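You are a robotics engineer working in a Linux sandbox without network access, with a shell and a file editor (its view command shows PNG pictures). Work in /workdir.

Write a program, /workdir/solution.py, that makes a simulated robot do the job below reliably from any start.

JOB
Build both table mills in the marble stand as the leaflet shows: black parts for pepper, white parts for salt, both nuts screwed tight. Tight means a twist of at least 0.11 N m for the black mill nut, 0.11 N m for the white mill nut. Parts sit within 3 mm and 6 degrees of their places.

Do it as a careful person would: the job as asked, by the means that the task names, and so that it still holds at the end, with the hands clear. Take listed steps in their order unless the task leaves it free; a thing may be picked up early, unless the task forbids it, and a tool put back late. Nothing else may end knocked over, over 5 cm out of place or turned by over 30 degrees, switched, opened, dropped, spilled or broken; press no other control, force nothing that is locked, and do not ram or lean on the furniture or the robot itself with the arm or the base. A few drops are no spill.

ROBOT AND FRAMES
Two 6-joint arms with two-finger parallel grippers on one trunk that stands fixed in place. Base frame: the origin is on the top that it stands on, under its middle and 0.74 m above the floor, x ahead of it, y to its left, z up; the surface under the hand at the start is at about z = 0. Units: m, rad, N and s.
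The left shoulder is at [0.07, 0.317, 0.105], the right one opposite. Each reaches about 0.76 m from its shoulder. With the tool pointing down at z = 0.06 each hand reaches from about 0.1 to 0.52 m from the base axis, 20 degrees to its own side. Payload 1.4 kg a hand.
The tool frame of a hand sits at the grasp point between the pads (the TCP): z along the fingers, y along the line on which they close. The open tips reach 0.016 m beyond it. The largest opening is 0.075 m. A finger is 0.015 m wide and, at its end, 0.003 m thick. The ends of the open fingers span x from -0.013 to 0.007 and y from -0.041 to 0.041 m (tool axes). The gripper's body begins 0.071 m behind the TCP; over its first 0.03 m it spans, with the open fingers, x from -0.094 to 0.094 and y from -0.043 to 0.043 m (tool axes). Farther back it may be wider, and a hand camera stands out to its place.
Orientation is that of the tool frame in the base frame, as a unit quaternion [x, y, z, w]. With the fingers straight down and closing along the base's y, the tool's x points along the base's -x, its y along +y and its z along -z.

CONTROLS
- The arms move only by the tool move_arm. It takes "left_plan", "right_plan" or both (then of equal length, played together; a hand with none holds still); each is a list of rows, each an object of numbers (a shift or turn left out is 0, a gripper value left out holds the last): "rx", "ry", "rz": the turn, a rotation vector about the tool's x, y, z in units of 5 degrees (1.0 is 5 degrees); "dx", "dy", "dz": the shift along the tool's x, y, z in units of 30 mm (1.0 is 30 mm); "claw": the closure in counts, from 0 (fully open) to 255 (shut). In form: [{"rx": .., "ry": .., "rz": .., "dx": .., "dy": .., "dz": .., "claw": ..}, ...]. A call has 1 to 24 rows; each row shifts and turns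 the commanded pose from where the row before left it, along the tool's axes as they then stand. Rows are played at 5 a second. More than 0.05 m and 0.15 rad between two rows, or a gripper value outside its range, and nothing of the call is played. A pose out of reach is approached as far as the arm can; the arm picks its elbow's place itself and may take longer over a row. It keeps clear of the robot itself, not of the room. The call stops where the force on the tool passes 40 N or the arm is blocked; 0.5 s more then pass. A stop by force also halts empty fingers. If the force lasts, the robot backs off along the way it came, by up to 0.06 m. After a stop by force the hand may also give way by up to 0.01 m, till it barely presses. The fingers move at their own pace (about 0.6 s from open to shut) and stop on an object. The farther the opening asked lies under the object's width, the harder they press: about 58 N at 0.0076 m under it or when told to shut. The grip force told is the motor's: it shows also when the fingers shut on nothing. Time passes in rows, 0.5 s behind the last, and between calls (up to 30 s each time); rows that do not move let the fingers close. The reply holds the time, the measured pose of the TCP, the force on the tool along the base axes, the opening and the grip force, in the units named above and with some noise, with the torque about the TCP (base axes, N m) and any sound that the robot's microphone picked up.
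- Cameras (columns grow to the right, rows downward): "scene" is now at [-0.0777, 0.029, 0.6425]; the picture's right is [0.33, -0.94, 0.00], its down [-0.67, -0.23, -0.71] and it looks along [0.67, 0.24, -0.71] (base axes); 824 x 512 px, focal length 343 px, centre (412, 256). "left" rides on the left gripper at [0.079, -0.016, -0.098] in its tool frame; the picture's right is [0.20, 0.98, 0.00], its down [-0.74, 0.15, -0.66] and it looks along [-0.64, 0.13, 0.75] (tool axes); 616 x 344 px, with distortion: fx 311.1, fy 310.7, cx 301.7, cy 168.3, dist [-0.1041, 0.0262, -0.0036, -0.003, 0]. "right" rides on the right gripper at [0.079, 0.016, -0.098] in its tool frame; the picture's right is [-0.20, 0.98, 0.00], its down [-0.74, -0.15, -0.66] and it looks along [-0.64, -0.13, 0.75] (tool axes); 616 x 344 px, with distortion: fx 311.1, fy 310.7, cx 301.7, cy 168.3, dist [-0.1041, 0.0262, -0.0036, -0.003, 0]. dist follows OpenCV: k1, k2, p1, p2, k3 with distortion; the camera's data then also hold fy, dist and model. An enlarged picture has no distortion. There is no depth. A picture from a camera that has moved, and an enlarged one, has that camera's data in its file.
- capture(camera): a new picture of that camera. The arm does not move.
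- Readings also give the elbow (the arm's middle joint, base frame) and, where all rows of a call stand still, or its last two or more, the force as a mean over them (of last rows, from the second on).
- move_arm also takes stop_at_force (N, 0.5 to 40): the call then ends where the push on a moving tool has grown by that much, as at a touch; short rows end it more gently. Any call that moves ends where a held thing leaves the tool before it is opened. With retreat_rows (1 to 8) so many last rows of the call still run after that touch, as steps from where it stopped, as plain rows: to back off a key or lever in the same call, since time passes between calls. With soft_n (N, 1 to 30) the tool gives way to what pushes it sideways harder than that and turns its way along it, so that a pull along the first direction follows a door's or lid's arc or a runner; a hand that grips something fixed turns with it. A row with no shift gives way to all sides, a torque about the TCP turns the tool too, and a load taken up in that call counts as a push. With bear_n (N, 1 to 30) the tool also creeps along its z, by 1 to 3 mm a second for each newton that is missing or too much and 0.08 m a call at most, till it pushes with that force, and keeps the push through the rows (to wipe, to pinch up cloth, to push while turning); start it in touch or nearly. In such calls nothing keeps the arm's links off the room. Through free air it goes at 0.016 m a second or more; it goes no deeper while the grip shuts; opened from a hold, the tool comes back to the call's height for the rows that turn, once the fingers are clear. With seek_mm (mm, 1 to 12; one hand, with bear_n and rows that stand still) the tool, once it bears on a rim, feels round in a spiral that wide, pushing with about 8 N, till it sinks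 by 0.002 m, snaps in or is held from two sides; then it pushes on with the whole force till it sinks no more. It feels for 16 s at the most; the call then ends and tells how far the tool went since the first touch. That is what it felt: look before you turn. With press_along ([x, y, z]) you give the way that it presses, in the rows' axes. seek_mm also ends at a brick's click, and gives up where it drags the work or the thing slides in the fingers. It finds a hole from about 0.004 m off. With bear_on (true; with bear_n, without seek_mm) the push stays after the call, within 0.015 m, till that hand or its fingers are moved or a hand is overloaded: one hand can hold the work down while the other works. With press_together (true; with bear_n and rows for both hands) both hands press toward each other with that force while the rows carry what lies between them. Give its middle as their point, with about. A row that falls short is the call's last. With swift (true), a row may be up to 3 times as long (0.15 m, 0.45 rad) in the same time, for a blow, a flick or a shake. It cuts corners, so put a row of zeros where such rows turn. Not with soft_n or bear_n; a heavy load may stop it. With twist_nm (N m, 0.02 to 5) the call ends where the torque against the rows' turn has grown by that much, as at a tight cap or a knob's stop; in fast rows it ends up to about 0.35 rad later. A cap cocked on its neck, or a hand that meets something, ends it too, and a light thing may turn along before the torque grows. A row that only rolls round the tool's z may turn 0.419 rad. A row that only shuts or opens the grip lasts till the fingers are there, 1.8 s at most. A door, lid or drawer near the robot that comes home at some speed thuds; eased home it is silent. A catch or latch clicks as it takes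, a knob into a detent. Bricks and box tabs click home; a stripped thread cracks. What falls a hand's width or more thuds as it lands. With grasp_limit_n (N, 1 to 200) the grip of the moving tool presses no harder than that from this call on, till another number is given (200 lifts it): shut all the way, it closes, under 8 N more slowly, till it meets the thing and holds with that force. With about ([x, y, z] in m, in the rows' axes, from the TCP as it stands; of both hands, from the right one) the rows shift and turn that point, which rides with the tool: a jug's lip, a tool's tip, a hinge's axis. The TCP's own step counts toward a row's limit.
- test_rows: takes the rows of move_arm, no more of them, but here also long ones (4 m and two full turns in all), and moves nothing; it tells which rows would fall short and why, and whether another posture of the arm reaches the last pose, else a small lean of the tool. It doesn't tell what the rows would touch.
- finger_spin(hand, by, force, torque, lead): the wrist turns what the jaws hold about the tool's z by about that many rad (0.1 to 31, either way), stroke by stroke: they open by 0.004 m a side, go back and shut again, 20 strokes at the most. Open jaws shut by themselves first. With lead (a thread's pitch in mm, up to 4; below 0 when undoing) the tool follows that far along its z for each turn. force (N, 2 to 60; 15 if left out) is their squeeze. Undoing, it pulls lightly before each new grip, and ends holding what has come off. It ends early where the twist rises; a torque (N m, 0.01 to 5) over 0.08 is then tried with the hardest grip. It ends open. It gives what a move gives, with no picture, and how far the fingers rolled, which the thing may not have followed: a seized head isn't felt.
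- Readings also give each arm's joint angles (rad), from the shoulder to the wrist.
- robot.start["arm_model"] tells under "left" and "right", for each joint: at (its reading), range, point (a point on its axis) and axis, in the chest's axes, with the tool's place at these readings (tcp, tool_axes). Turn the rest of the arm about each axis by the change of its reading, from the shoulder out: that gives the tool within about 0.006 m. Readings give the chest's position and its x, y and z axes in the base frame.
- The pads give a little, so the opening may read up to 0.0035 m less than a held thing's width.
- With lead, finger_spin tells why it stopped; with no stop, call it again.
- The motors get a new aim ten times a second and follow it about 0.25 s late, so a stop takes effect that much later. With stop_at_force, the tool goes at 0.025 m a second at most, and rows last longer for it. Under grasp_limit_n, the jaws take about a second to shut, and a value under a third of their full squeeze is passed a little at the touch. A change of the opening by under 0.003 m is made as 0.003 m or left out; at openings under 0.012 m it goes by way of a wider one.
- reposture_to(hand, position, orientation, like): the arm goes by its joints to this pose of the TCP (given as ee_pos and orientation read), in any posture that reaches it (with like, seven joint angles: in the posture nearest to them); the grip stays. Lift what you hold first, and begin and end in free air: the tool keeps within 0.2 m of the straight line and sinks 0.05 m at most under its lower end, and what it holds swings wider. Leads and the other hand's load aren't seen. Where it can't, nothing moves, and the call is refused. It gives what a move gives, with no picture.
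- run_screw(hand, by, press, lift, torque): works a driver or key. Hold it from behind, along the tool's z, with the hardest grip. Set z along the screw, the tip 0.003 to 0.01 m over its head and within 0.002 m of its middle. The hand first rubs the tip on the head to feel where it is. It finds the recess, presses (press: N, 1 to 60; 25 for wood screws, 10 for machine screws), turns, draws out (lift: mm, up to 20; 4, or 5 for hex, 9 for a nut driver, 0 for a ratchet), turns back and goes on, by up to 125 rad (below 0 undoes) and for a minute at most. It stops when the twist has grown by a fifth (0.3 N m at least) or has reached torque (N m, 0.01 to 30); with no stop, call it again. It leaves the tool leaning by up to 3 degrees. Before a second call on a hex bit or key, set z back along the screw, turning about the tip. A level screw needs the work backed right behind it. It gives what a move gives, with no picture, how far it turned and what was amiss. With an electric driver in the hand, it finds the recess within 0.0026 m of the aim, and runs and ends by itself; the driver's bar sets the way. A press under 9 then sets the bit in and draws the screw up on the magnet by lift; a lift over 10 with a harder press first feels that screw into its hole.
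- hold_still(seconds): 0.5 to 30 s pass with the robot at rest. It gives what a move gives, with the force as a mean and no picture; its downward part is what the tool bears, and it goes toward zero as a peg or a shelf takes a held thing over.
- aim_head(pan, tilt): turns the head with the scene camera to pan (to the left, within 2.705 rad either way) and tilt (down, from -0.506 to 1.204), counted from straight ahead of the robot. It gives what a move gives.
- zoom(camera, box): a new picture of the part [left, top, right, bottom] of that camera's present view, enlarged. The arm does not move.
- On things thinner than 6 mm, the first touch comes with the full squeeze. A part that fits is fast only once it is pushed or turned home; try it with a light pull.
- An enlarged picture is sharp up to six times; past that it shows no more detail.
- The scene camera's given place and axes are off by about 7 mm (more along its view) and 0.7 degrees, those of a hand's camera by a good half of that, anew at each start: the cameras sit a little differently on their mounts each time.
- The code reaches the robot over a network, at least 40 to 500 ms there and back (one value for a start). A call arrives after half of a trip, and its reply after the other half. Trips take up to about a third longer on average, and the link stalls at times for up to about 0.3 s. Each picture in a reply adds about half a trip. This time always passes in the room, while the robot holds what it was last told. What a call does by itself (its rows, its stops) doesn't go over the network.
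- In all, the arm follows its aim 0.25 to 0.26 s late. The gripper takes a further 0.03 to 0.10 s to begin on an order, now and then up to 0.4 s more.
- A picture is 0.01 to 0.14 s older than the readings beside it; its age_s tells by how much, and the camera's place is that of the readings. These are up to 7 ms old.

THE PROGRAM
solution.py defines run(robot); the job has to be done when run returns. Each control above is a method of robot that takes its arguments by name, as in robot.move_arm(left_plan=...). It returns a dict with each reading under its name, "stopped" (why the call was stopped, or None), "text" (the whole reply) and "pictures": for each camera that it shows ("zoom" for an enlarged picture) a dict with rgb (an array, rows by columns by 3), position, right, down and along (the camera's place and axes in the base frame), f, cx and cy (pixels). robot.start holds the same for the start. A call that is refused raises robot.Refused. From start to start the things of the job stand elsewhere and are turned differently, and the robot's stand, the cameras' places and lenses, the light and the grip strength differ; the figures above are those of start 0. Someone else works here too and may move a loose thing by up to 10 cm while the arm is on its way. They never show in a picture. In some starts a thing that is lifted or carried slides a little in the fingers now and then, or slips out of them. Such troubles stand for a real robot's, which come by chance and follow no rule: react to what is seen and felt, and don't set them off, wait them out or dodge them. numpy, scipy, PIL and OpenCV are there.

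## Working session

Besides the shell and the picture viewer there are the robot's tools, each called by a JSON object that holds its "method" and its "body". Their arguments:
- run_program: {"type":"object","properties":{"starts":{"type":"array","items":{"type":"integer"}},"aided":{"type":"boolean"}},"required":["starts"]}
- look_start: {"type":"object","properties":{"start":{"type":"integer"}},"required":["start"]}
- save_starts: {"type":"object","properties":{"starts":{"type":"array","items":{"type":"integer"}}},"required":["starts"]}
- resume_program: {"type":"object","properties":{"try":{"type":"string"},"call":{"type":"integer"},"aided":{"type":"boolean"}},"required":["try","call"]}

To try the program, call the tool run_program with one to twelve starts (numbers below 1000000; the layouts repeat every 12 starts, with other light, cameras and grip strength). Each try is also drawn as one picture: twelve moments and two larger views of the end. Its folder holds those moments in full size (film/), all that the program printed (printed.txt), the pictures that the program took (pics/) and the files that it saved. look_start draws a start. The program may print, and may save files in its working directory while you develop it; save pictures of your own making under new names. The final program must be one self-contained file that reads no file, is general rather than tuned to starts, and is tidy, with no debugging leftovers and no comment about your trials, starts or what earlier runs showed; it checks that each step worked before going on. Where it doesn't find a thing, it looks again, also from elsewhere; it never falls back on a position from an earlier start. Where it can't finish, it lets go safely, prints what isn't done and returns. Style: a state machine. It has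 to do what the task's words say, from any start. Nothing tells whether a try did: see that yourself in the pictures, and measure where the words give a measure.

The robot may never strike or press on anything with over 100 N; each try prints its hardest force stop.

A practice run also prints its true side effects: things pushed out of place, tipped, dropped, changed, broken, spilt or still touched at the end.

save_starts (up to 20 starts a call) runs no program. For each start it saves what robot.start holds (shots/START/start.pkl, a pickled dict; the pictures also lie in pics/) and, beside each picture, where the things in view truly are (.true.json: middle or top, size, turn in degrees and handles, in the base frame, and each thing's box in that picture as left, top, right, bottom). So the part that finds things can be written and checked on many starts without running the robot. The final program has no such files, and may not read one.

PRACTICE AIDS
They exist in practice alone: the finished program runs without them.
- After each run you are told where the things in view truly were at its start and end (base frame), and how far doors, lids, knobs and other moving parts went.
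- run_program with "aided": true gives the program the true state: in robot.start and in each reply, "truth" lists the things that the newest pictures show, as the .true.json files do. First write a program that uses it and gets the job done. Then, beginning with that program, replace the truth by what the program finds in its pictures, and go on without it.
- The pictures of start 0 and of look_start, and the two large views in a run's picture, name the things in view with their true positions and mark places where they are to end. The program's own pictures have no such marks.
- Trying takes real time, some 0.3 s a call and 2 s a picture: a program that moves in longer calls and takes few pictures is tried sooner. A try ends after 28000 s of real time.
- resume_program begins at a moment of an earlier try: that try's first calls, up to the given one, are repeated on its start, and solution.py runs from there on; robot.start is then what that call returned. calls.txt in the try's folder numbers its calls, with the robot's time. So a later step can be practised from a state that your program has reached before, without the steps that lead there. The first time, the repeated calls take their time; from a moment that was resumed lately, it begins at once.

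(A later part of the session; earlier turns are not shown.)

```bash
cd /workdir/dev; cat p2_vision.py
```

```text
# ---------------------------------------------------------------------------------- pictures

class View:
    """An undistorted picture with its camera."""

    BINS = 8
    CHANNELS = np.float32([[0.33, 0.34, 0.33], [0.7, 0.0, -0.7], [-0.4, 0.8, -0.4]])

    def __init__(self, picture):
        self.rgb = np.asarray(picture["rgb"], np.float32)
        self.size = vec(self.rgb.shape[1], self.rgb.shape[0])
        self.eye = np.array(picture["position"], float)
        self.axes = np.array([picture[k] for k in ("right", "down", "along")], float)
        self.f = float(picture["f"])
        self.centre = vec(picture["cx"], picture["cy"]) - 0.5
        self._cache = {}

    def forget(self):
        """Frees the memory of the maps that were worked out."""
        self._cache.clear()

    def project(self, points):
        c = (np.asarray(points) - self.eye) @ self.axes.T
        return self.centre + self.f * c[..., :2] / np.maximum(c[..., 2:], 1e-3)

    def depth(self, points):
        return (np.asarray(points) - self.eye) @ self.axes[2]

    def ray(self, pixels):
        xy = (np.asarray(pixels) - self.centre) / self.f
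        return xy @ self.axes[:2] + self.axes[2]

    def on_plane(self, pixels, z=0.0):
        ray = self.ray(pixels)
        return self.eye + ray * (z - self.eye[2]) / np.minimum(ray[..., 2:], -1e-3)

    def holds(self, pixels, border=3):
        return np.all((pixels > border) & (pixels < self.size - 1 - border), axis=-1)

    @staticmethod
    def sample(image, pixels):
        """The image's values at pixels of any array shape."""
        flat = np.asarray(pixels, np.float32).reshape(-1, 2)
        grid = np.zeros((len(flat) // 1024 + 1, 1024, 2), np.float32)
        grid.reshape(-1, 2)[:len(flat)] = flat
        values = cv2.remap(image, grid, None, cv2.INTER_LINEAR, borderMode=cv2.BORDER_REPLICATE)
        return values.reshape((-1,) + image.shape[2:])[:len(flat)].reshape(pixels.shape[:-1] + image.shape[2:])

    def slopes(self, blur):
        """Slopes of brightness and colour along columns and rows, in units of the picture's grain."""
        if ("slopes", blur) not in self._cache:
            smooth = cv2.GaussianBlur(cv2.transform(self.rgb, self.CHANNELS), (0, 0), blur)
            gx, gy = (cv2.Sobel(smooth, cv2.CV_32F, *order, ksize=1, scale=0.5) for order in ((1, 0), (0, 1)))
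            grain = np.percentile(np.abs(gx[::7, ::7]), 40, axis=(0, 1)) * 1.9
            scale = np.diag(1 / np.maximum(grain, 0.3 / blur))
            self._cache["slopes", blur] = cv2.transform(gx, scale), cv2.transform(gy, scale)
        return self._cache["slopes", blur]

    @staticmethod
    def edge_worth(across, along):
        """0 to 1: how surely slopes across and along a line mean an edge on that line."""
        strength = np.maximum(norm(across) - 0.8 * norm(along), 0.0)
        return strength ** 2 / (strength ** 2 + 9.0)

    def edge_maps(self):
        """For each direction of the normal, a half-size map of the edges' worth."""
        if "maps" not in self._cache:
            gx, gy = (g[::2, ::2].copy() for g in self.slopes(1.6))
            angles = np.float32(np.arange(self.BINS) * np.pi / self.BINS)
            worth = [self.edge_worth(gx * c + gy * s, gy * c - gx * s).astype(np.float32)
                     for c, s in zip(np.cos(angles), np.sin(angles))]
            self._cache["maps"] = [cv2.GaussianBlur(w, (0, 0), 0.7) for w in worth]
        return self._cache["maps"]

    def detail(self):
        """A map, from 0 to 3, of fine detail; seen from near, the wood has none."""
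        if "detail" not in self._cache:
            fine, coarse = (cv2.GaussianBlur(self.rgb.mean(axis=2), (0, 0), blur) for blur in (0.9, 2.0))
            detail = np.abs(fine - coarse)
            self._cache["detail"] = np.clip(detail / (np.percentile(detail, 60) + 1e-3) - 3, 0, 3)
        return self._cache["detail"]

    def edge_profiles(self, pixels, normals, offsets, blur):
        """The worth of an edge at each offset along each normal."""
        tangents = normals[:, ::-1] * (-1, 1)
        spots = (pixels[:, None, None] + normals[:, None, None] * offsets[None, :, None, None]
                 + tangents[:, None, None] * vec(-2.5, 0.0, 2.5)[None, None, :, None])
        gx, gy = (self.sample(g, spots).mean(axis=2) for g in self.slopes(blur))
        nx, ny = normals[:, :1, None], normals[:, 1:, None]
        across, along = gx * nx + gy * ny, gy * nx - gx * ny
        return self.edge_worth(across, along), norm(across)


# ---------------------------------------------------------------------------------- shapes

def circle(x, y, z, radius):
    return [(x + radius * np.cos(t), y + radius * np.sin(t), z) for t in np.linspace(0, 2 * np.pi, 41)]


class Turned:
    """A solid of revolution about its z. Its outlines are lists of (radius, height) in mm.

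    `walls` give a silhouette, `rims` show as circles; each ends with a weight, below 0 where no edge should be.
    `section` is a list of polygons of the solid, for what it hides. `drums` (radius, bottom, top) enclose it.
    The band `face` (bottom, top, radius) shows its colour.
    """

    CELL = 0.25 * MM

    def __init__(self, section, walls, rims, drums=None, face=None, reversible=False):
        self.section, self.walls, self.rims, self.reversible = section, walls, rims, reversible
        self.radius, self.height = np.vstack(section).max(axis=0) * MM
        self.drums = drums or [(self.radius / MM, 0, self.height / MM)]
        self.face = vec(*face) * MM if face else vec(0.3 * self.height, 0.97 * self.height, 0.85 * self.radius)
        self.hulls = np.array([circle(0, 0, z0, r)[::2] + circle(0, 0, z1, r)[::2] for r, z0, z1 in self.drums]) * MM
        self.corners = self.hulls.reshape(-1, 3)
        solid = np.zeros((int(self.height / self.CELL) + 4, int(self.radius / self.CELL) + 4), np.uint8)
        for polygon in section:
            cv2.fillPoly(solid, [np.round(np.array(polygon) * MM / self.CELL + (0, 1)).astype(np.int32)], 1)
        self.solid = cv2.erode(solid, np.ones((5, 5), np.uint8)) > 0

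    def topped(self, other, lift):
        """This solid with another one on its axis, `lift` higher."""
        dz = lift / MM
        return Turned(self.section + [[(r, z + dz) for r, z in polygon] for polygon in other.section],
                      self.walls + [(r0, z0 + dz, r1, z1 + dz, w) for r0, z0, r1, z1, w in other.walls],
                      self.rims + [(r, z + dz, w) for r, z, w in other.rims],
                      self.drums + [(r, z0 + dz, z1 + dz) for r, z0, z1 in other.drums])

    def width_at(self, height):
        return 2 * MM * min(self.drums, key=lambda drum: max(drum[1] - height / MM, height / MM - drum[2]))[0]

    def gap(self, pose, points):
        """How far the points lie outside."""
        local = pose.local(points)
        r, z0, z1 = np.transpose(self.drums) * MM
        out, z = norm(local[..., None, :2]) - r, local[..., 2:]
        over = np.maximum(z0 - z, z - z1)
        return (np.hypot(np.maximum(out, 0), np.maximum(over, 0)) + np.minimum(np.maximum(out, over), 0)).min(axis=-1)

    def hides(self, pose, points, eye):
        """Which of the points this solid hides from the eye."""
        start = pose.local(points)
        ray = unit(pose.local(eye) - start)
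        flat = np.maximum(norm(ray[:, :2]), 1e-3)
        nearest = -np.sum(start[:, :2] * ray[:, :2], axis=1) / flat ** 2
        off_axis = norm(start[:, :2] + ray[:, :2] * nearest[:, None])
        inside = np.sqrt(np.maximum(self.radius ** 2 - off_axis ** 2, 0)) / flat
        ends = np.sort((vec(0, self.height) - start[:, 2:]) / (ray[:, 2:] + 1e-9), axis=1)
        enters = np.maximum(np.maximum(nearest - inside, ends[:, 0]), 0)
        leaves = np.minimum(np.minimum(nearest + inside, ends[:, 1]), norm(pose.local(eye) - start))
        steps = np.linspace(enters, np.maximum(leaves, enters), 64, axis=1)
        x, y, z = (start[:, k, None] + ray[:, k, None] * steps for k in range(3))
        column = np.minimum(np.sqrt(x * x + y * y) / self.CELL, self.solid.shape[1] - 1)
        row = np.clip(z / self.CELL + 1.5, 0, self.solid.shape[0] - 1)
        return self.solid[row.astype(int), column.astype(int)].any(axis=1)

    def edges(self, pose, eye, spacing):
        """Points on the edges that the eye sees, with their directions and weights."""
        seen_from = pose.local(eye)
        distance, facing = np.hypot(*seen_from[:2]) + 1e-9, bearing(seen_from)
        lines = []
        for r, z, weight in self.rims:
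            t = np.linspace(0, 2 * np.pi, max(12, int(2 * np.pi * r * MM / spacing)), endpoint=False)
            c, s = np.cos(t), np.sin(t)
            lines.append((np.c_[r * c, r * s, z + 0 * t] * MM, np.c_[-s, c, 0 * t], weight))
        for r0, z0, r1, z1, weight in self.walls:
            cosine = (r0 * MM + (r1 - r0) / (z1 - z0) * (seen_from[2] - z0 * MM)) / distance
            if abs(cosine) < 1:
                count = max(2, int(abs(z1 - z0) * MM / spacing))
                t = (np.arange(count)[:, None] + 0.5) / count
                for side in (-1, 1):
                    out = level(facing + side * np.arccos(cosine))
                    a, b = (out * r0 + UP * z0) * MM, (out * r1 + UP * z1) * MM
                    lines.append((a + (b - a) * t, unit(b - a) + 0 * t, weight))
        return visible_edges(self, pose, eye, lines)


def drum(radius, height):
    return Turned([[(0, 0), (radius, 0), (radius, height), (0, height)]], [], [])


def visible_edges(shape, pose, eye, lines):
    points = pose.point(np.vstack([line[0] for line in lines]))
    tangents = np.vstack([line[1] for line in lines]) @ pose.R.T
    weights = np.concatenate([np.full(len(line[0]), line[2]) for line in lines])
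    shown = ~shape.hides(pose, points, eye)
    return points[shown], tangents[shown], weights[shown]


class Block:
    """A convex solid, given by its corners, with `lines` (corners, weight) that show as edges; all in mm."""

    def __init__(self, corners, lines=()):
        self.corners = np.array(corners, float) * MM
        self.hulls = self.corners[None]
        self.lines = [(np.array(line, float) * MM, weight) for line, weight in lines]
        self.planes = np.unique(ConvexHull(self.corners).equations.round(6), axis=0)
        self.radius, self.height = norm(self.corners[:, :2]).max(), self.corners[:, 2].max()

    @staticmethod
    def slab(length, width, height, lines=()):
        ring = [(x * length / 2, y * width / 2) for x, y in ((-1, -1), (1, -1), (1, 1), (-1, 1), (-1, -1))]
        top, foot = ([(x, y, z) for x, y in ring] for z in (height, 0))
        return Block(top + foot, [(top, 1.0), (foot, 0.3), *lines])

    def gap(self, pose, points):
        """How far the points lie outside, at the least."""
        return (pose.local(points) @ self.planes[:, :3].T + self.planes[:, 3]).max(axis=-1)

    def hides(self, pose, points, eye):
        start = pose.local(points)
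        outside = start @ self.planes[:, :3].T + self.planes[:, 3] + 0.2 * MM
        closing = (pose.local(eye) - start) @ self.planes[:, :3].T
        crossing = -outside / np.where(np.abs(closing) < 1e-12, 1e-12, closing)
        enters = np.where(closing < 0, crossing, 0.0).max(axis=1)
        leaves = np.where(closing >= 0, crossing, 1.0).min(axis=1)
        return enters < leaves

    def edges(self, pose, eye, spacing):
        lines = []
        for corners, weight in self.lines:
            for a, b in zip(corners, corners[1:]):
                count = max(1, int(norm(b - a) / spacing))
                t = (np.arange(count)[:, None] + 0.5) / count
                lines.append((a + (b - a) * t, unit(b - a) + 0 * t, weight))
        return visible_edges(self, pose, eye, lines)


class Balls:
    """A solid made of balls."""

    AROUND = unit(np.array([way for way in itertools.product((-1.0, 0.0, 1.0), repeat=3) if any(way)]))

    def __init__(self, centres, radii):
        self.centres, self.radii = centres, radii
        self.hulls = centres[:, None] + radii[:, None, None] * self.AROUND
        self.corners = self.hulls.reshape(-1, 3)

    def gap(self, pose, points):
        return (cdist(pose.local(points), self.centres) - self.radii).min(axis=1)

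    @staticmethod
    def cover(centres, radii, points, eye):
        ray, toward = eye - points, centres - points[:, None]
        share = np.clip(np.sum(toward * ray[:, None], axis=-1) / np.sum(ray * ray, axis=-1)[:, None], 0, 1)
        return (norm(toward - share[..., None] * ray[:, None]) < radii).any(axis=1)

    def hides(self, pose, points, eye):
        return self.cover(self.centres, self.radii, pose.local(points), pose.local(eye))


class Group:
    """Several (shape, pose) pairs as one rigid shape, for fitting; it counts as having the first one's size."""

    def __init__(self, members):
        self.members, self.radius, self.height = members, members[0][0].radius, members[0][0].height
        self.corners = np.vstack([pose.point(shape.corners) for shape, pose in members])

    def edges(self, pose, eye, spacing):
        members, found = [(shape, pose * place) for shape, place in self.members], []
        for shape, place in members:
            edges = shape.edges(place, eye, spacing)
            for other, where in members:
                if where is not place and other.height > 0.02:
                    shown = ~other.hides(where, edges[0], eye)
                    edges = [values[shown] for values in edges]
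            found.append(edges)
        return [np.concatenate(values) for values in zip(*found)]


def any_hides(solids, points, eye):
    """Which of the points any of these (shape, pose) pairs hides from the eye."""
    return np.any([np.zeros(len(points))] + [shape.hides(pose, points, eye) for shape, pose in solids], axis=0)


def fingertips(opening):
    """The outlines of both fingertips as the hand's own camera sees them, in the tool's frame."""
    back = [(6, 2.9, 15.5), (6.6, 3.8, 9.6), (7.2, 4.5, 2.6), (8, 5.1, -5.4), (8, 8.4, -17.4)]
    pad = [(5.4, 0.15, 15), (-4.5, 0.15, 15), (-13.3, 0.15, 4.6), (-26, 0.15, -11.4)]
    lines = [([(x, side * (opening / MM / 2 + y), z) for x, y, z in line], 1.0)
             for side in (-1, 1) for line in (back, pad)]
    return Block(PALM.corners / MM, lines)


def finger(side):
    """One finger as two blocks, in the tool's frame but with its pad on y = 0; the first has its outlines."""
    end = [(-36, -18, 7), (-13.3, 4.6, 4.5), (-5.3, 15.8, 3), (5.8, 15.8, 3), (7.2, 2.6, 4.5), (8.2, -18, 8.5)]
    root = [(8.5, -18, 9), (-38, -18, 7), (9, -45, 30), (-95, -50, 20), (9, -70, 30), (-95, -70, 20)]
    faces = [[[(x, side * thickness * outer, z) for x, z, thickness in piece] for outer in (0, 1)]
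             for piece in (end, root)]
    return [Block(faces[0][0] + faces[0][1], [(face, 1.0) for face in faces[0]]), Block(faces[1][0] + faces[1][1])]


FINGERS = {side: finger(side) for side in (-1, 1)}
PALM = Block(list(itertools.product((-95, 12), (-45, 45), (-85, -60))))


def finger_pair(near, opening):
    """The outlines of both fingers' ends, in the tool's frame, as they look from the side `near`."""
    lines = [(line / MM + (0, side * opening / MM / 2, 0), weight) for side in (near, -near)
             for line, weight in FINGERS[side][0].lines]
    return Block(np.vstack([line for line, _ in lines[:2]]), lines[:3])


# The inner ends of the plates that the arms stand on, in the base frame.
PLATES = Block([(x, y, z) for x in (24, 96) for y in (-300, 300) for z in (0, 2)],
               [([(x, side * y, 2) for x, y in ((24, 265), (24, 205), (29, 200), (91, 200), (96, 205), (96, 250))], 1.0)
                for side in (-1, 1)]
               + [(circle(x, y, 2, 3)[::5], 1.0) for x in (40, 80) for y in (-250, -210, 210, 250)])
# The stand's wells lie along its x; its labels lie toward -y.
WELLS = [vec(x, 0.008, 0.012) for x in (-0.055, 0.055)]
LABELS = [vec(x, -0.037, 0.026) for x in (-0.055, 0.055)]
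STAND = Block.slab(210, 100, 26, [(circle(x, 8, 26, 29.3), 1.5) for x in (-55, 55)])
PEGS = [vec(x, 0.0, 0.009) for x in (-0.081, -0.027, 0.027, 0.081)]
BOARD = Block.slab(210, 44, 9)
PEG = Block.slab(5, 5, 11)
SHAPES = {
    "jar": Turned(
        [[(0, 0), (25, 0), (28, 4), (25.7, 88), (25.5, 90), (20.8, 90), (20.8, 100), (19.8, 102), (17.7, 102),
          (17.5, 96), (3, 96), (3, 146.5), (1.8, 148), (0, 148)]],
        [(27.6, 6, 25.4, 84, 0.3), (20.8, 91, 20.7, 100, 1), (3, 97, 3, 139, 1), (2.75, 140, 2.75, 146.3, 2)],
        [(25.5, 90, 1), (25.6, 87.8, 0.4), (19.8, 102, 0.7), (17.7, 102, 0.7), (20.8, 90, 0.3), (17.5, 96, 0.3),
         (27, 1, 0.3), (1.9, 148, 1)],
        [(28, 0, 90), (21, 90, 102), (3, 102, 148)], (90, 102, 19.5)),
    "spring": Turned(
        [[(4.8, 0), (6.3, 0), (6.3, 16), (4.8, 16)]],
        [(6.2, 1, 6.2, 15, 1)],
        [(6.15, 0.5, 1), (6.15, 15.5, 1), (4.72, 15.8, 0.7), (4.72, 0.2, 0.7)], reversible=True),
    "ring": Turned(
        [[(13, 0), (16.3, 0), (17, 23), (16.3, 24), (13, 24)]],
        [(16.75, 1, 16.9, 23, 1)],
        [(16.6, 0.4, 1), (16.9, 23.4, 1), (13, 24, 1), (13, 0, 1)], reversible=True),
    "cone": Turned(
        [[(3.6, 0), (8.2, 0), (11.7, 10), (11.7, 19), (9, 20), (3.6, 20)]],
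        [(8.65, 0.5, 11.8, 10, 1), (11.8, 10, 11.8, 18.5, 1)],
        [(8.35, 0, 1), (11.8, 10, 0.3), (11.75, 19, 0.7), (3.65, 20, 1.5), (3.65, 0, 1.5)]),
    "crown": Turned(
        [[(22, 0), (25.7, 0), (27, 48), (25.6, 50), (3.7, 50), (3.7, 44), (22, 44)]],
        [(25.7, 1, 27, 47, 1)],
        [(25.5, 0.3, 0.5), (25.7, 50, 1), (26.9, 48, 0.3), (3.7, 50, 3), (22, 0, 0.5)], face=(46, 50, 18)),
    "nut": Turned(
        [[(0, 12), (3.2, 12), (3.2, 0), (12.3, 0), (13, 1), (13, 14.5), (11, 17), (0, 17)]],
        [(13.05, 1, 13.05, 14.5, 1)],
        [(12.6, 0.4, 1), (13.05, 14.5, 0.3), (11.05, 17, 1), (3.2, 0, 1.5)]),
}
JAR_BODY = drum(28, 90).topped(drum(21, 12), 0.09)
# Seen from the side, any coil of a spring might pass for its end: the end has no edges below it.
SPRING_END = Turned(SHAPES["spring"].section, [(6.2, 0.3, 6.2, 15, 1)],
                    [(6.15, 0.1, 1), (6.15, 1.5, 1), (6.15, 15.5, 1), (4.72, 15.8, 0.7),
                     (6.15, -1.7, -0.4), (6.15, -3.3, -0.4)])
SEATS = {"jar": 0.0, "spring": 0.096, "ring": 0.096, "cone": 0.112, "crown": 0.090, "nut": 0.140}


# ---------------------------------------------------------------------------------- fitting

class Fit:
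    """Lays a shape's edges onto those of a picture, starting from a guessed pose.

    `spread` (m) and `tilt` (rad) tell how far off the guess may be: each is one size, one for each
    base axis, or an ellipsoid. `screens` are (shape, pose) pairs that may stand in front. `span`
    limits the edges that count to these heights of the shape. It tilts about its middle, or about
    the height `pivot`.
    """

    def __init__(self, view, shape, guess, spread, tilt=0.05, screens=(), span=None, pivot=None):
        self.view, self.shape, self.guess, self.span = view, shape, guess, span
        outline = shape.edges(guess, view.eye, shape.radius / 3)[0]
        outline = np.vstack([outline, guess.point(shape.corners[::3] * (1.05, 1.05, 1.0))])
        self.screens = [(solid, place) for solid, place in screens if solid.hides(place, outline, view.eye).any()]
        height = np.mean(span) if span else max(shape.height, 0) / 2
        self.pivot_height = height if pivot is None else pivot
        self.pivot, middle = guess.on_axis(self.pivot_height), guess.on_axis(height)
        self.pose, self.score, self.share, self.whole_weight = guess, 0.0, 0.0, 1.0
        self.scale = view.f / max(view.depth(middle), 0.02)
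        self.spacing = np.clip(shape.radius * self.scale / 14, 2, 6) / self.scale
        spread, tilt = (size if np.ndim(size) == 2 else np.eye(3) * size for size in (spread, tilt))
        self.prior = np.linalg.inv(block_diag(spread @ spread, tilt @ tilt))
        sight = unit(middle - view.eye)
        self.deeper = sight / np.sqrt(sight @ self.prior[:3, :3] @ sight)
        to_pixels = self.scale * (view.axes[:2] - np.outer((view.project(middle) - view.centre) / view.f, view.axes[2]))
        self.scatter = to_pixels @ spread @ spread @ to_pixels.T

    def edges(self, pose):
        points, tangents, weights = self.shape.edges(pose, self.view.eye, self.spacing)
        keep = np.ones(len(points), bool)
        if self.span:
            heights = pose.local(points)[:, 2]
            keep &= (heights >= self.span[0]) & (heights <= self.span[1])
        self.whole_weight = weights[keep].clip(0).sum()
        for shape, place in self.screens:
            keep &= ~shape.hides(place, points, self.view.eye)
        return points[keep], tangents[keep], weights[keep]

    def in_picture(self, points, tangents):
        pixels = self.view.project(points)
        run = unit(self.view.project(points + tangents * 1e-4) - pixels)
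        return pixels, run[:, ::-1] * (1, -1)

    def starts(self, guess, count):
        """The likeliest shifts of a guess across the line of sight."""
        points, tangents, weights = self.edges(guess)
        reach = int(np.clip(1.25 * np.sqrt(self.scatter.diagonal().max()), 2, 130))
        pixels, normals = self.in_picture(points, tangents)
        bins = np.round(bearing(normals) / np.pi * View.BINS).astype(int) % View.BINS
        maps = [np.pad(m, 2 * reach + 1, constant_values=0.12) for m in self.view.edge_maps()]
        total = np.zeros((2 * reach + 1,) * 2, np.float32)
        near = self.view.holds(pixels, -2 * reach + 2)
        for (x, y), k, weight in zip(np.round(pixels[near] / 2).astype(int) + reach + 1, bins[near], weights[near]):
            total += np.float32(weight) * maps[k][y:y + 2 * reach + 1, x:x + 2 * reach + 1]
        shifts = 2.0 * np.stack(np.meshgrid(*[np.arange(-reach, reach + 1)] * 2), axis=-1)
        unlikely = np.sum(shifts @ np.linalg.inv(self.scatter) * shifts, axis=-1)
        total = total / max(weights[near].clip(0).sum(), 1e-6) - 0.006 * unlikely
        rows, columns = np.nonzero(total == ndimage.maximum_filter(total, 5))
        best = np.argsort(-total[rows, columns])[:count]
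        return [guess.shifted(shifts[rows[i], columns[i]] @ self.view.axes[:2] / self.scale) for i in best]

    def error(self, pose):
        return np.r_[pose.on_axis(self.pivot_height) - self.pivot, rotvec_of(pose.R @ self.guess.R.T)]

    def refine(self, pose, slacks=(5, 4, 3, 2.2, 1.6, 1.2, 1.0, 1.0)):
        """Draws the edges, round by round, to the picture's edges within a shrinking slack (px)."""
        for round_number, slack in enumerate(slacks):
            if round_number % 3 == 0:
                points, tangents, weights = self.edges(pose)
                local, runs = pose.local(points), tangents @ pose.R
            points = pose.point(local)
            pixels, normals = self.in_picture(points, runs @ pose.R.T)
            offsets = np.linspace(-2.5, 2.5, 21) * slack
            worth, strength = self.view.edge_profiles(pixels, normals, offsets, 1.6 if slack > 2 else 1.1)
            crest = (strength / (ndimage.maximum_filter1d(strength, int(8 / slack) * 2 + 1, axis=1) + 1e-6)) ** 6
            belief = worth * crest * np.exp(-0.5 * (offsets / slack) ** 2)
            mass = belief.sum(axis=1) + 1e-9
            misses = belief @ offsets / mass
            trust = belief.max(axis=1)
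            trust = weights.clip(0) * self.view.holds(pixels) * trust / (trust + 0.15) / (6 * (slack ** 2 + 0.5))
            pivot = pose.on_axis(self.pivot_height)
            pull = (self.view.f * normals @ self.view.axes[:2]
                    - np.sum(normals * (pixels - self.view.centre), axis=1)[:, None] * self.view.axes[2])
            pull /= self.view.depth(points)[:, None]
            J = np.c_[pull, np.cross(points - pivot, pull)]
            step = np.linalg.solve(J.T @ (J * trust[:, None]) + self.prior,
                                   1.3 * J.T @ (trust * misses) - self.prior @ self.error(pose))
            pose = pose.turned(step[3:], pivot).shifted(step[:3])
        return pose

    def rate(self, pose):
        """The share of the edges that the picture bears out, and the share that is in view."""
        points, tangents, weights = self.edges(pose)
        pixels, normals = self.in_picture(points, tangents)
        shown = self.view.holds(pixels)
        weight = weights[shown].clip(0).sum()
        if np.sum(weights[shown] > 0) < 8:
            return 0.0, 0.0
        worth, strength = self.view.edge_profiles(pixels, normals, np.arange(-4.0, 5.0), 1.1)
        worth = worth[:, 3:6].max(axis=1) * (strength[:, 3:6].max(axis=1) / (strength.max(axis=1) + 1e-6)) ** 2
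        return max(worth[shown] @ weights[shown] / weight, 0.0), weight / self.whole_weight

    @property
    def evidence(self):
        """The score, raised for a shape that explains much: for choosing among shapes."""
        explained = self.score * self.share * self.whole_weight * self.spacing
        return self.score * min(1.0, 0.4 + self.share) + 0.06 * np.log(explained / 0.1 + 1e-3)

    def detail(self):
        """The picture's fine detail, pixel by pixel, inside the shape's outline."""
        inside = np.zeros(self.view.rgb.shape[:2], np.uint8)
        outline = cv2.convexHull(np.round(self.view.project(self.pose.point(self.shape.corners))).astype(np.int32))
        cv2.polylines(cv2.fillConvexPoly(inside, outline, 1), [outline], True, 1, 5)
        return np.r_[self.view.detail()[inside > 0], 0.0]

    def skin(self):
        """Points of the shape's upper part that the picture shows."""
        low, high, radius = self.shape.face
        points = self.pose.point([p for z in np.linspace(low, high, 5) for p in circle(0, 0, z, radius)[::2]])
        for shape, place in self.screens:
            points = points[~shape.hides(place, points, self.view.eye)]
        return points if len(points) else self.pose.p[None]

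    def paleness(self):
        """How bright the shape is in blue, against what lies around it."""
        around = self.pose.on_axis(self.shape.height / 4) + circle(0, 0, 0, self.shape.radius + 0.025)
        own, other = (self.view.sample(self.view.rgb, self.view.project(points))[:, 2]
                      for points in (self.skin(), around))
        return np.percentile(own, 70) / (np.percentile(other, 60) + 1)

    def run(self, tries=3):
        """Searches and refines; with no tries, only refines the guess."""
        points = self.edges(self.guess)[0]
        if len(points) < 8:
            return self
        growth = np.ptp(self.view.project(points + self.deeper) - self.view.project(points), axis=0).max()
        guesses = [self.guess.shifted(k * self.deeper) for k in ((0, -1.3, 1.3) if growth > 8 else (0,))]
        best = -np.inf
        for start in [start for guess in guesses for start in self.starts(guess, tries)] or [self.guess]:
            pose = self.refine(start)
            score, share = self.rate(pose)
            error = self.error(pose)
            merit = score * share ** 0.3 - 0.004 * error @ self.prior @ error
            if merit > best:
                best, self.pose, self.score, self.share = merit, pose, score, share
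        return self


def rough_fit(view, shape, guess, screens, height=0.0):
    """Fits a large shape, around this height of it, for a camera that errs most in where it points."""
    middle = guess.on_axis(height)
    sight, fits = middle - view.eye, []
    spread = lopsided(sight, 0.008, 0.006 + 0.04 * norm(sight))
    for roll in (0.0, -0.045, 0.045):
        if not any(fit.score > 0.7 for fit in fits):
            rolled = guess.turned(unit(sight) * roll, middle)
            fits.append(Fit(view, shape, rolled, spread, 0.05, screens, pivot=height).run(4))
    return max(fits, key=lambda fit: fit.score)
```

```bash
cd /workdir/dev; sed -n 100,350p p3_arm.py; cat p9_job.py
```

```text
    def call(self, control, **arguments):
        try:
            reply = getattr(self.robot, control)(**arguments)
        except self.robot.Refused as refusal:
            raise Trouble(f"{control} was refused: {refusal}") from None
        self.readings.update(reply)
        return reply


class Camera:
    """Takes enlarged pictures of chosen spots. `error` is where, by its given place, it sees the base frame."""

    def __init__(self, link, name):
        self.link, self.name, self.error = link, name, ORIGIN
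        self.whole = View(link.call("capture", camera=name)["pictures"][name])

    def nominal(self, points):
        """Where these points would have to be for the first picture to show them as the next one will."""
        return self.error.point(points)

    def mounting_error(self):
        return np.zeros(3)

    def enlarge(self, pixel, times):
        half = self.whole.size / (2 * np.clip(times, 1.0, 6.0))
        middle = np.clip(pixel, half, self.whole.size - half)
        box = [float(v) for v in (*(middle - half), *(middle + half))]
        view = View(self.link.call("zoom", camera=self.name, box=box)["pictures"]["zoom"])
        view.eye, view.axes = self.error.local(view.eye + self.mounting_error()), view.axes @ self.error.R
        return view

    def look(self, points, border):
        """A picture that holds these points and `border` (m) around them."""
        points = self.nominal(np.atleast_2d(points))
        pixels = self.whole.project(points)
        pad = border * self.whole.f / max(self.whole.depth(points).min(), 0.03)
        low, high = pixels.min(axis=0) - pad, pixels.max(axis=0) + pad
        return self.enlarge((low + high) / 2, (self.whole.size / (high - low)).min())


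class HeadCamera(Camera):
    """Looks down on the whole table; the plates under the arms show how far off its given place is."""

    def __init__(self, link):
        link.call("aim_head", pan=0.15, tilt=1.0)
        super().__init__(link, "scene")
        view = self.look(PLATES.corners, 0.03)
        fit = Fit(view, PLATES, ORIGIN, 0.015, vec(0.03, 0.012, 0.025), pivot=view.eye[2]).run(6)
        if fit.score > 0.5:
            self.error = fit.pose


class HandCamera(Camera):
    """Its pictures are placed by the arm's readings and by `shift`, its measured offset on the mount."""

    def __init__(self, arm):
        super().__init__(arm.link, arm.name)
        self.arm, self.first_pose, self.shift, self.trust = arm, arm.pose, np.zeros(3), 0.6
        self.place = arm.pose.local(self.whole.eye)
        self.sight = unit(self.whole.axes[2] - 0.2 * self.whole.axes[1]) @ arm.pose.R

    def nominal(self, points):
        return self.first_pose.point(self.arm.pose.local(super().nominal(points)) - self.shift)

    def mounting_error(self):
        return self.arm.pose.R @ self.shift

    def frames(self, local):
        """Whether points, given in the tool's frame, show in the picture beyond the fingers."""
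        pixels = self.whole.project(self.first_pose.point(local))
        return self.whole.holds(pixels, 30) & (pixels[..., 1] < 0.6 * self.whole.size[1])

    def with_bearings(self, landmarks, screens):
        """A copy, good while the arm stands, whose error is measured by known (shape, pose) pairs if they show."""
        view = self.enlarge(self.whole.size / 2, 1.0)
        middle = Pose(view.on_plane(view.size * (0.5, 0.35)))
        fit = rough_fit(view, Group([(shape, middle.inverse() * pose) for shape, pose in landmarks]), middle, screens)
        camera = copy.copy(self)
        camera.error = fit.pose * middle.inverse() if fit.score > 0.55 else ORIGIN
        return camera

    def true_up(self):
        """Measures the camera's offset by where it sees its own fingertips; the clearest measurement holds."""
        pose = self.arm.pose
        view = self.look(pose.point(vec(0, 0, -0.005)), 0.045)
        fit = Fit(view, fingertips(self.arm.opening), pose, 0.005, 0.005).run(2)
        if fit.score > self.trust:
            self.trust, self.shift = fit.score, self.shift - pose.local(fit.pose.p)


class Arm:
    """Moves one arm through poses that are given as the readings give them."""

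    STEP, TURN = 0.035, 0.13

    def __init__(self, link, name, side):
        self.link, self.name, self.chain = link, name, Chain(side)
        self.camera = HandCamera(self)
        self.load = None        # the Thing in the fingers
        self.grip = self.first_grip = None      # its pose in the tool's frame: now, and as it was taken

    def reading(self, what):
        return np.array(self.link.readings[f"{self.name}_{what}"], float)

    @property
    def pose(self):
        return Pose(self.reading("ee_pos"), Rotation.from_quat(self.reading("orientation")).as_matrix())

    @property
    def opening(self):
        return float(self.reading("gripper_width"))

    @property
    def posture(self):
        return self.chain.solve(self.pose.p, self.pose.R)[0]

    def body(self, shrink=1.0):
        """The arm as it stands, as a (shape, pose) pair."""
        centres, radii = self.chain.balls(self.posture, self.chain.hand_balls(self.opening))
        return Balls(centres, radii * shrink), ORIGIN

    def fingers(self):
        """The fingers as they stand, as (shape, pose) pairs."""
        pose = self.pose
        return [(block, pose * Pose((0, side * self.opening / 2, 0))) for side in (-1, 1) for block in FINGERS[side]]

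    def screens(self, camera):
        """The arm as far as it may hide things from this camera."""
        if camera is not self.camera:
            return [self.body(0.85)]
        centres, radii = self.chain.balls(self.posture, np.zeros((0, 4)))
        return self.fingers() + [(PALM, self.pose), (Balls(centres, 0.85 * radii), ORIGIN)]

    @staticmethod
    def rows(poses):
        rows = []
        for a, b in zip(poses, poses[1:]):
            step = np.r_[a.local(b.p) / 0.03, rotvec_of(a.R.T @ b.R) / np.radians(5)]
            rows.append(dict(zip(("dx", "dy", "dz", "rx", "ry", "rz"), map(float, step))))
        return rows

    @staticmethod
    def claw_row(opening):
        return {"claw": float(np.clip(255 * (1 - opening / WIDEST), 0, 255))}

    def play(self, rows, **options):
        """Plays rows. Tells whether a stop that was asked for ended them; any other stop is a Trouble."""
        options = {name: value for name, value in options.items() if value is not None}
        for first in range(0, len(rows), 24):
            stopped = self.link.call("move_arm", **{f"{self.name}_plan": rows[first:first + 24]}, **options)["stopped"]
            if stopped and "asked" not in stopped:
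                raise Trouble(f"the {self.name} arm {stopped.split(';')[0]}")
            if stopped:
                return True
        return False

    def reaches(self, poses):
        """Whether the robot, which keeps clear of its body by its own rules, would go through these poses."""
        first = self.chain.solve(poses[0].p, poses[0].R)[0]
        lead = [Pose(*self.chain.links(q)[:2]) for q in np.linspace(self.posture, first, 6, endpoint=False)]
        reply = self.link.call("test_rows", **{f"{self.name}_plan": self.rows(lead + poses)})
        short = re.search(r"short: row ([\d, ]+)", reply["text"])
        return not short or max(map(int, re.findall(r"\d+", short.group(1)))) < len(lead)

    def line(self, start, goal, step, turn):
        swing = rotvec_of(goal.R @ start.R.T)
        count = int(max(norm(goal.p - start.p) / step, norm(swing) / turn)) + 1
        return [Pose(start.p + (goal.p - start.p) * t, rot(swing * t) @ start.R) for t in np.linspace(0, 1, count + 1)]

    def slide(self, goal, step=0.015, **options):
        """Moves in a straight line; tells whether a touch stopped it."""
        return self.play(self.rows(self.line(self.pose, goal, step, 0.1)), **options)

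    def settle(self, goal, tolerance=1.0 * MM):
        """Moves in a straight line, and again for what the soft joints left over."""
        for _ in range(3):
            self.slide(goal)
            if norm(self.pose.p - goal.p) < tolerance:
                break
        if norm(self.pose.p - goal.p) > 0.008:
            raise Trouble(f"the {self.name} arm fell short of its goal")

    def sweep(self, postures):
        """Moves evenly from posture to posture, slowly at the ends."""
        poses = [Pose(*self.chain.links(postures[0])[:2])]
        for a, b in zip(postures, postures[1:]):
            p, R = self.chain.links(np.linspace(a, b, 200))[:2]
            turns = Rotation.from_matrix(R[1:] @ np.swapaxes(R[:-1], 1, 2)).magnitude()
            effort = np.r_[0, np.cumsum(np.maximum(norm(np.diff(p, axis=0)) / self.STEP, turns / self.TURN))]
            marks = np.linspace(0, effort[-1], int(effort[-1]) + 2)
            marks = np.sort(np.r_[marks[1:], 0.3 * marks[1], marks[-1] - 0.3 * marks[1]])
            for t in np.interp(marks, effort, np.linspace(0, 1, 200)):
                poses.append(Pose(*self.chain.links(a + (b - a) * t)[:2]))
        self.play(self.rows(poses))

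    def open(self, opening):
        if abs(opening - self.opening) > 0.003:
            self.play([self.claw_row(opening)])

    @staticmethod
    def centred(grip, shape):
        """A part's pose in the tool's frame, drawn to the middle between the fingers."""
        endwise = abs(grip.axis[1]) > 0.7
        held = grip.on_axis(shape.height / 2 if endwise else np.clip(grip.local(TIPS)[2], 0, shape.height))
        squared = grip.axis * ((0, 1, 0) if endwise else (1, 0, 1))
        return grip.turned(turn_onto(grip.axis, squared), held).shifted(vec(0, -held[1], 0))

    def take(self, thing, pose, force):
        """Shuts the fingers on a part that was seen at this pose."""
        grip = self.centred(self.pose.inverse() * pose, thing.shape)
        self.play([self.claw_row(0.0)], grasp_limit_n=force)
        self.load, self.grip, self.first_grip = thing, grip, grip
        if not self.holding():
            self.let_go()
            raise Trouble(f"the {self.name} hand got no hold of the {thing}")

    def review_grip(self, screens=()):
        """Fits the held part, which may have slid or turned between the fingers but cannot have moved through them."""
        shape, across, screens = self.load.shape, self.pose.R[:, 1], self.fingers() + list(screens)

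        def fitted(view, grip, slide, turn):
            guess = self.pose * self.centred(grip, shape)
            spread, tilt = lopsided(across, 0.0008, slide), lopsided(across, turn, 0.015)
            return Fit(view, shape, guess, spread, tilt, screens).run()

        corners = (self.pose * self.grip).point(shape.corners)
        fit = fitted(self.camera.look(corners, 0.008), self.grip, 0.0012, 0.025)
        others = [fitted(fit.view, self.first_grip, 0.004, 0.12)] if fit.score < 0.7 else []
        if max(one.score for one in [fit] + others) < 0.5:
            view = self.camera.look(corners, 0.008 + shape.height / 2)
            others += [fitted(view, self.first_grip.turned(vec(0, turn, 0), TIPS), 0.005, 0.12)
                       for turn in (-0.75, -0.5, -0.25, 0.25, 0.5, 0.75)]
        moved = [one for one in others if one.score > 0.55 and one.evidence > fit.evidence + 0.1]
        fit = max(moved, key=lambda one: one.evidence, default=fit)
        if fit.score < 0.42:
            return None
        self.grip = self.pose.inverse() * fit.pose
        return fit

    def holding(self):
        shape, grip = self.load.shape, self.first_grip
        width = shape.height if abs(grip.axis[1]) > 0.7 else shape.width_at(grip.local(TIPS)[2])
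        return max(width - 0.0085, 0.0015) < self.opening < width + 0.003

    def check_load(self):
        if self.load and not self.holding():
            raise Trouble(f"the {self.name} hand has lost its hold of the {self.load}")

    def let_go(self):
        self.open(self.load.opening)
        self.load = None


# ---------------------------------------------------------------------------------- the job

class Job:
    """The state machine: each state is a method that does its work and returns the next state."""

    MOST_TROUBLES = 24      # on one step

    def __init__(self, robot):
        self.crew = Crew(robot)
        self.world = self.crew.world
        self.scout, self.picker, self.fitter = Scout(self.crew), Picker(self.crew), Fitter(self.crew)
        self.mill = self.grasp = self.gauge = None      # what is being worked on, and how
        self.troubles = 0

    def run(self):
        state = self.wake
        while state and self.troubles <= self.MOST_TROUBLES:
            self.picker.whim = 0.3 * max(self.troubles - 2, 0)
            try:
                state = state()
            except (Trouble, *UNRECKONABLE) as trouble:
                if not isinstance(trouble, Trouble): print(__import__("traceback").format_exc())  #DBG
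                print(f"{state.__name__}: {trouble}")
                self.troubles += 1
                state = self.recover
        if state:
            self.give_up()

    def wake(self):
        self.crew.wake()
        return self.survey

    def survey(self):
        for arm in self.crew.arms:
            if not arm.load:
                self.crew.park(arm)
        self.scout.survey()
        return self.deliver if any(arm.load for arm in self.crew.arms) else self.choose

    def choose(self):
        """Takes the leaflet's steps in their order, each for both mills."""
        for arm in self.crew.arms:
            self.crew.park(arm)
        if not self.scout.unchanged():
            return self.survey
        mills = sorted(self.world.mills, key=lambda mill: -mill.well[1])
        for self.mill in mills:
            if not self.mill.checked:
                return self.check
            if not self.mill.needs() and not self.mill.tight:
                return self.screw
        if not self.world.wanted():
            return self.inspect
        most = max(len(mill.needs()) for mill in mills)
        for self.mill in (mill for mill in mills if len(mill.needs()) == most):
            things = [thing for thing in self.world.loose if thing.label == self.mill.needs()[0]]
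            if things:
                self.grasp, self.scout.lost_at = self.picker.choose(things, self.mill), things[0].middle
                if self.grasp is None:
                    self.world.loose = [thing for thing in self.world.loose if thing not in things]
                    self.scout.mistaken += things
                    raise Trouble(f"neither hand can get at the {things[0]}")
                return self.pick
        return self.search

    def search(self):
        kind, colour = self.mill.needs()[0]
        while not any(thing.label == (kind, colour) for thing in self.world.loose):
            if not self.scout.search():
                self.scout.mistaken.clear()
                self.mill.add(kind)     # unchecked: it may have fallen into place
                self.troubles += 2
                raise Trouble(f"a {colour} {kind} is nowhere to be seen")
        return self.choose

    def pick(self):
        thing = self.grasp.thing
        self.scout.lost_at = thing.middle
        try:
            if self.grasp.stroke is not None:
                self.troubles += 1
                self.picker.shove(self.grasp)
                return self.survey
            if self.picker.pick(self.grasp):
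                return self.deliver
        except Gone:
            self.world.loose.remove(thing)
            self.scout.mistaken.append(thing)
            raise
        self.troubles += 1
        return self.choose

    def deliver(self):
        """Fits the part in; or, if this hand cannot do so as it holds it, stands it up for the left hand."""
        arm = next(arm for arm in self.crew.arms if arm.load)
        thing = arm.load
        fitting = arm is self.crew.left and thing.tries < 2
        berth = self.fitter.berth(self.mill, thing.kind, arm.grip) if fitting else None
        if berth is None:
            self.troubles += 1
            self.picker.put_down(arm)
            return self.survey
        thing.tries += 1
        self.gauge = self.fitter.approach(self.mill, thing.kind, berth)
        return self.fit_in

    def fit_in(self):
        self.fitter.fit_in(self.gauge)
        return self.check

    def check(self):
        """Looks whether the mill's newest part sits right; after a mishap, two cameras have to see it."""
        mill, kind, witnesses = self.mill, self.mill.parts[-1], 1 if self.gauge else 2
        self.gauge = self.gauge or self.fitter.approach(mill, kind, self.fitter.hover(mill, kind, HOLDS[kind]))
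        try:
            if not self.fitter.seated(self.gauge, witnesses):
                return self.regrip
        except Gone:
            mill.remove()
            raise
        print(f"the {kind} of the {mill} is in place")
        mill.checked, self.gauge, self.troubles = True, None, 0
        self.crew.park(self.crew.right)
        return self.screw if kind == "nut" else self.choose

    def regrip(self):
        """Takes hold of a part that sits wrongly on its mill, to fit it in again."""
        gauge, arm = self.gauge, self.crew.left
        print(f"the {gauge.kind} of the {self.mill} does not sit right")
        self.troubles += 2
        pose = gauge.frame * gauge.place
        grip = tips_at(pose.on_axis(HOLDS[gauge.kind]), arm.pose.R).inverse() * pose
        self.picker.close_in(arm, Thing(gauge.kind, self.mill.colour, pose), pose, grip, [(gauge.base, gauge.frame)])
        self.mill.remove()
        beside = norm(gauge.spot) > 0.004
        self.fitter.lift(gauge, max(0.007, (HOVERS[gauge.kind] - gauge.place.p[2]) * beside))
        return self.fit_in

    def screw(self):
        self.fitter.screw(self.mill)
        print(f"the nut of the {self.mill} is tight")
        self.troubles = 0
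        return self.choose

    def inspect(self):
        """A last look from above, with both hands clear."""
        crooked = []
        for mill in self.world.mills:
            view = self.crew.head.look(mill.well + mill.shape.corners, 0.02)
            fit = Fit(view, mill.shape, Pose(mill.well), 0.005, 0.05, screens=[(STAND, self.world.stand)]).run()
            if fit.score < 0.4 or angle_between(fit.pose.axis, UP) > 0.1:
                crooked.append(f"not done: the {mill} does not seem to stand straight in its well")
        print("\n".join(crooked) or "both mills are built")

    def free_hand(self, arm):
        """Draws a hand out of where it was working; a part that it lost over a mill may have fallen into place."""
        tips = arm.pose.point(TIPS)
        mills = [mill for mill in self.world.mills if mill.well is not None]
        over = next((mill for mill in mills if norm((tips - mill.well)[:2]) < 0.03), None)
        if arm.load and not (arm.holding() and arm.load.label in self.mill.needs()):
            if over is self.mill and arm.load.label in over.needs():
                over.add(arm.load.kind)
            arm.let_go()
        if arm.load and over:
            rise = over.well[2] + HOVERS[arm.load.kind] - (arm.pose * arm.grip).p[2]
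            arm.slide(arm.pose.shifted(UP * max(rise, 0.0)), step=0.006)
        elif not arm.load and (over or tips[2] < 0.1):
            arm.slide(arm.pose.shifted(-arm.pose.axis * 0.05), step=0.008)

    def recover(self):
        self.gauge = None
        for arm in self.crew.arms:
            self.free_hand(arm)
        return self.survey if self.crew.head else self.wake

    def give_up(self):
        """Stands what the hands hold on the table, parks the arms and tells what is not done."""
        for arm in self.crew.arms:
            for step in (self.free_hand, self.picker.put_down, self.crew.park):
                try:
                    if arm.load or step != self.picker.put_down:
                        step(arm)
                except (Trouble, *UNRECKONABLE) as trouble:
                    print(trouble)
        for mill in self.world.mills:
            if not mill.checked:
                print(f"not done: the {mill.parts[-1]} of the {mill} was not seen in its place")
            if mill.needs():
                print(f"not done: the {mill} lacks its {', '.join(kind for kind, _ in mill.needs())}")
            elif not mill.tight:
                print(f"not done: the nut of the {mill} is not tight")


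def run(robot):
    Job(robot).run()
```

```bash
cd /workdir/dev; grep -n "GATES\b.*=\|HOVERS.*=\|RELEASES.*=\|HOLDS.*=\|^TIPS\|GRIP_FORCE *=" -A3 p*.py | head -60; cat t62.py; cat stub.py; cat g.sh cl.sh rs.sh
```

```text
p3_arm.py:5:TIPS = vec(-0.002, 0.0, 0.016)      # the point between the fingertips, in the tool's frame
p3_arm.py-6-WIDEST = 0.075
p3_arm.py-7-
p3_arm.py-8-
--
p8_pick.py:6:HOLDS = {"jar": 0.076, "spring": 0.011, "ring": 0.012, "cone": 0.009, "crown": 0.025, "nut": 0.005}
p8_pick.py-7-# The tilts from which a part rights itself.
p8_pick.py-8-TOPPLES = {"jar": 0.25, "spring": 0.55, "ring": 0.8, "cone": 0.5, "crown": 0.65, "nut": 0.8}
p8_pick.py:9:GRIP_FORCE = 30
p8_pick.py-10-# Heights of a part's underside over the well's floor: where it may catch on its way in, each with the
p8_pick.py-11-# play that it has there; and where it is let go.
p8_pick.py:12:GATES = {"jar": [(0.014, 1.2 * MM)], "spring": [(0.148, 1.5 * MM), (0.140, 0.7 * MM)],
p8_pick.py-13-         "ring": [(0.148, 4 * MM), (0.102, 0.95 * MM)], "cone": [(0.148, 1.5 * MM), (0.140, 0.6 * MM)],
p8_pick.py-14-         "crown": [(0.148, 4 * MM), (0.103, 1.2 * MM), (0.096, 0.7 * MM)], "nut": [(0.149, 1.2 * MM)]}
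p8_pick.py:15:HOVERS = {kind: gates[0][0] + 0.025 for kind, gates in GATES.items()}
p8_pick.py:16:RELEASES = {"jar": 0.0, "spring": 0.112, "ring": 0.096, "cone": 0.120, "crown": 0.090, "nut": 0.146}
p8_pick.py-17-
p8_pick.py-18-
p8_pick.py-19-class Gone(Trouble):
--
p9_fit.py:364:        high, places = RELEASES["nut"] if gauge.kind == "nut" else low, {}
p9_fit.py-365-        for attempt in range(3):
p9_fit.py-366-            if attempt:
p9_fit.py-367-                self.watch(gauge)
"""gauge errors by kind from aided logs"""
import glob,re,numpy as np,sys,collections
E=collections.defaultdict(list)
for f in sorted(sum((glob.glob(f'/workdir/runs/{k}_*/log.txt') for k in sys.argv[2:]),[])):
    kind=None; held=False
    for l in open(f):
        m=re.search(r'\] PICK \w+ \w+ (\w+)',l)
        if m: kind=m.group(1)
        if '] DELIVER' in l or '] FIT_IN' in l: held=True
        if '] CHECK' in l or '] SCREW' in l: held=False
        m=re.match(r'\s+(\d+) G \[([^\]]*)\] (\S+) true \[([^\]]*)\] (.*)',l)
        if m and held:
            g=np.array(m.group(2).split(),float); t=np.array(m.group(4).split(),float)
            if len(t)>=3: E[kind].append((np.hypot(*(g-t[:3])[:2]),f.split('/')[-2],re.sub(r'\s+',' ',l)))
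for k,v in E.items():
    e=np.array([x[0] for x in v]); print(k,len(e),'med %.1f p90 %.1f p99 %.1f'%tuple(np.percentile(e,(50,90,99))),'>2.5:',(e>2.5).sum())
for e,r,l in E[sys.argv[1]]:
    if e>2.5: print(r,f'{e:.1f}',l.replace('[ ','[').replace(' ]',']')[:190])
import sys; sys.path.insert(0,'/workdir/dev')
import mill, dbg, traceback
dbg.OPT.update(pkl=True,snap=True,cap=2200)
def run(robot):
    try: mill.run(robot)
    except Exception as e: dbg.print(traceback.format_exc()); print(repr(e))
    finally: dbg.print(dbg.now(),'END')
#!/bin/sh
# g.sh RUN from to [cols]: compact log between call numbers
awk -v a=$2 -v b=$3 '{n=$1; if($1=="stop"||$1=="look"||$1=="grip"||$1=="stroke"||$1=="recog"||$1=="!"||$1=="search"||$1=="peck")n=$2; gsub(/\[/,"",n); if(n+0>0)c=n+0; if(c>=a&&c<=b)print}' /workdir/runs/$1*/log.txt | sed 's/  */ /g; s/\[ /[/g; s/ \]/]/g; s/the force on the tool chan/F/' | cut -c1-${4:-150}
#!/bin/sh
# cl.sh RUN from to : compact call list
awk -v a=$2 -v b=$3 '$1>=a&&$1<=b{print $1,$2,$4}' /workdir/runs/$1*/calls.txt | awk '{ if($3!=p){ if(p!="") printf "%s-%s%s ", a, l, substr(p,1,1); a=$1; p=$3; t=$2}; l=$1 } END{print a,l,p}'
#!/bin/sh
# rs.sh RUN N [extra OPT] : writes a resume stub
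cat > /workdir/solution.py <<F
import sys; sys.path.insert(0,'/workdir/dev')
import mill, dbg, traceback
dbg.OPT.update(pkl=True,snap=True,cap=$2+${4:-700},$3)
def run(robot):
    try: dbg.resume(robot,'$1',$2)
    except Exception as e: dbg.print(traceback.format_exc()); print(repr(e))
    finally: dbg.print(dbg.now(),'END')
F
```

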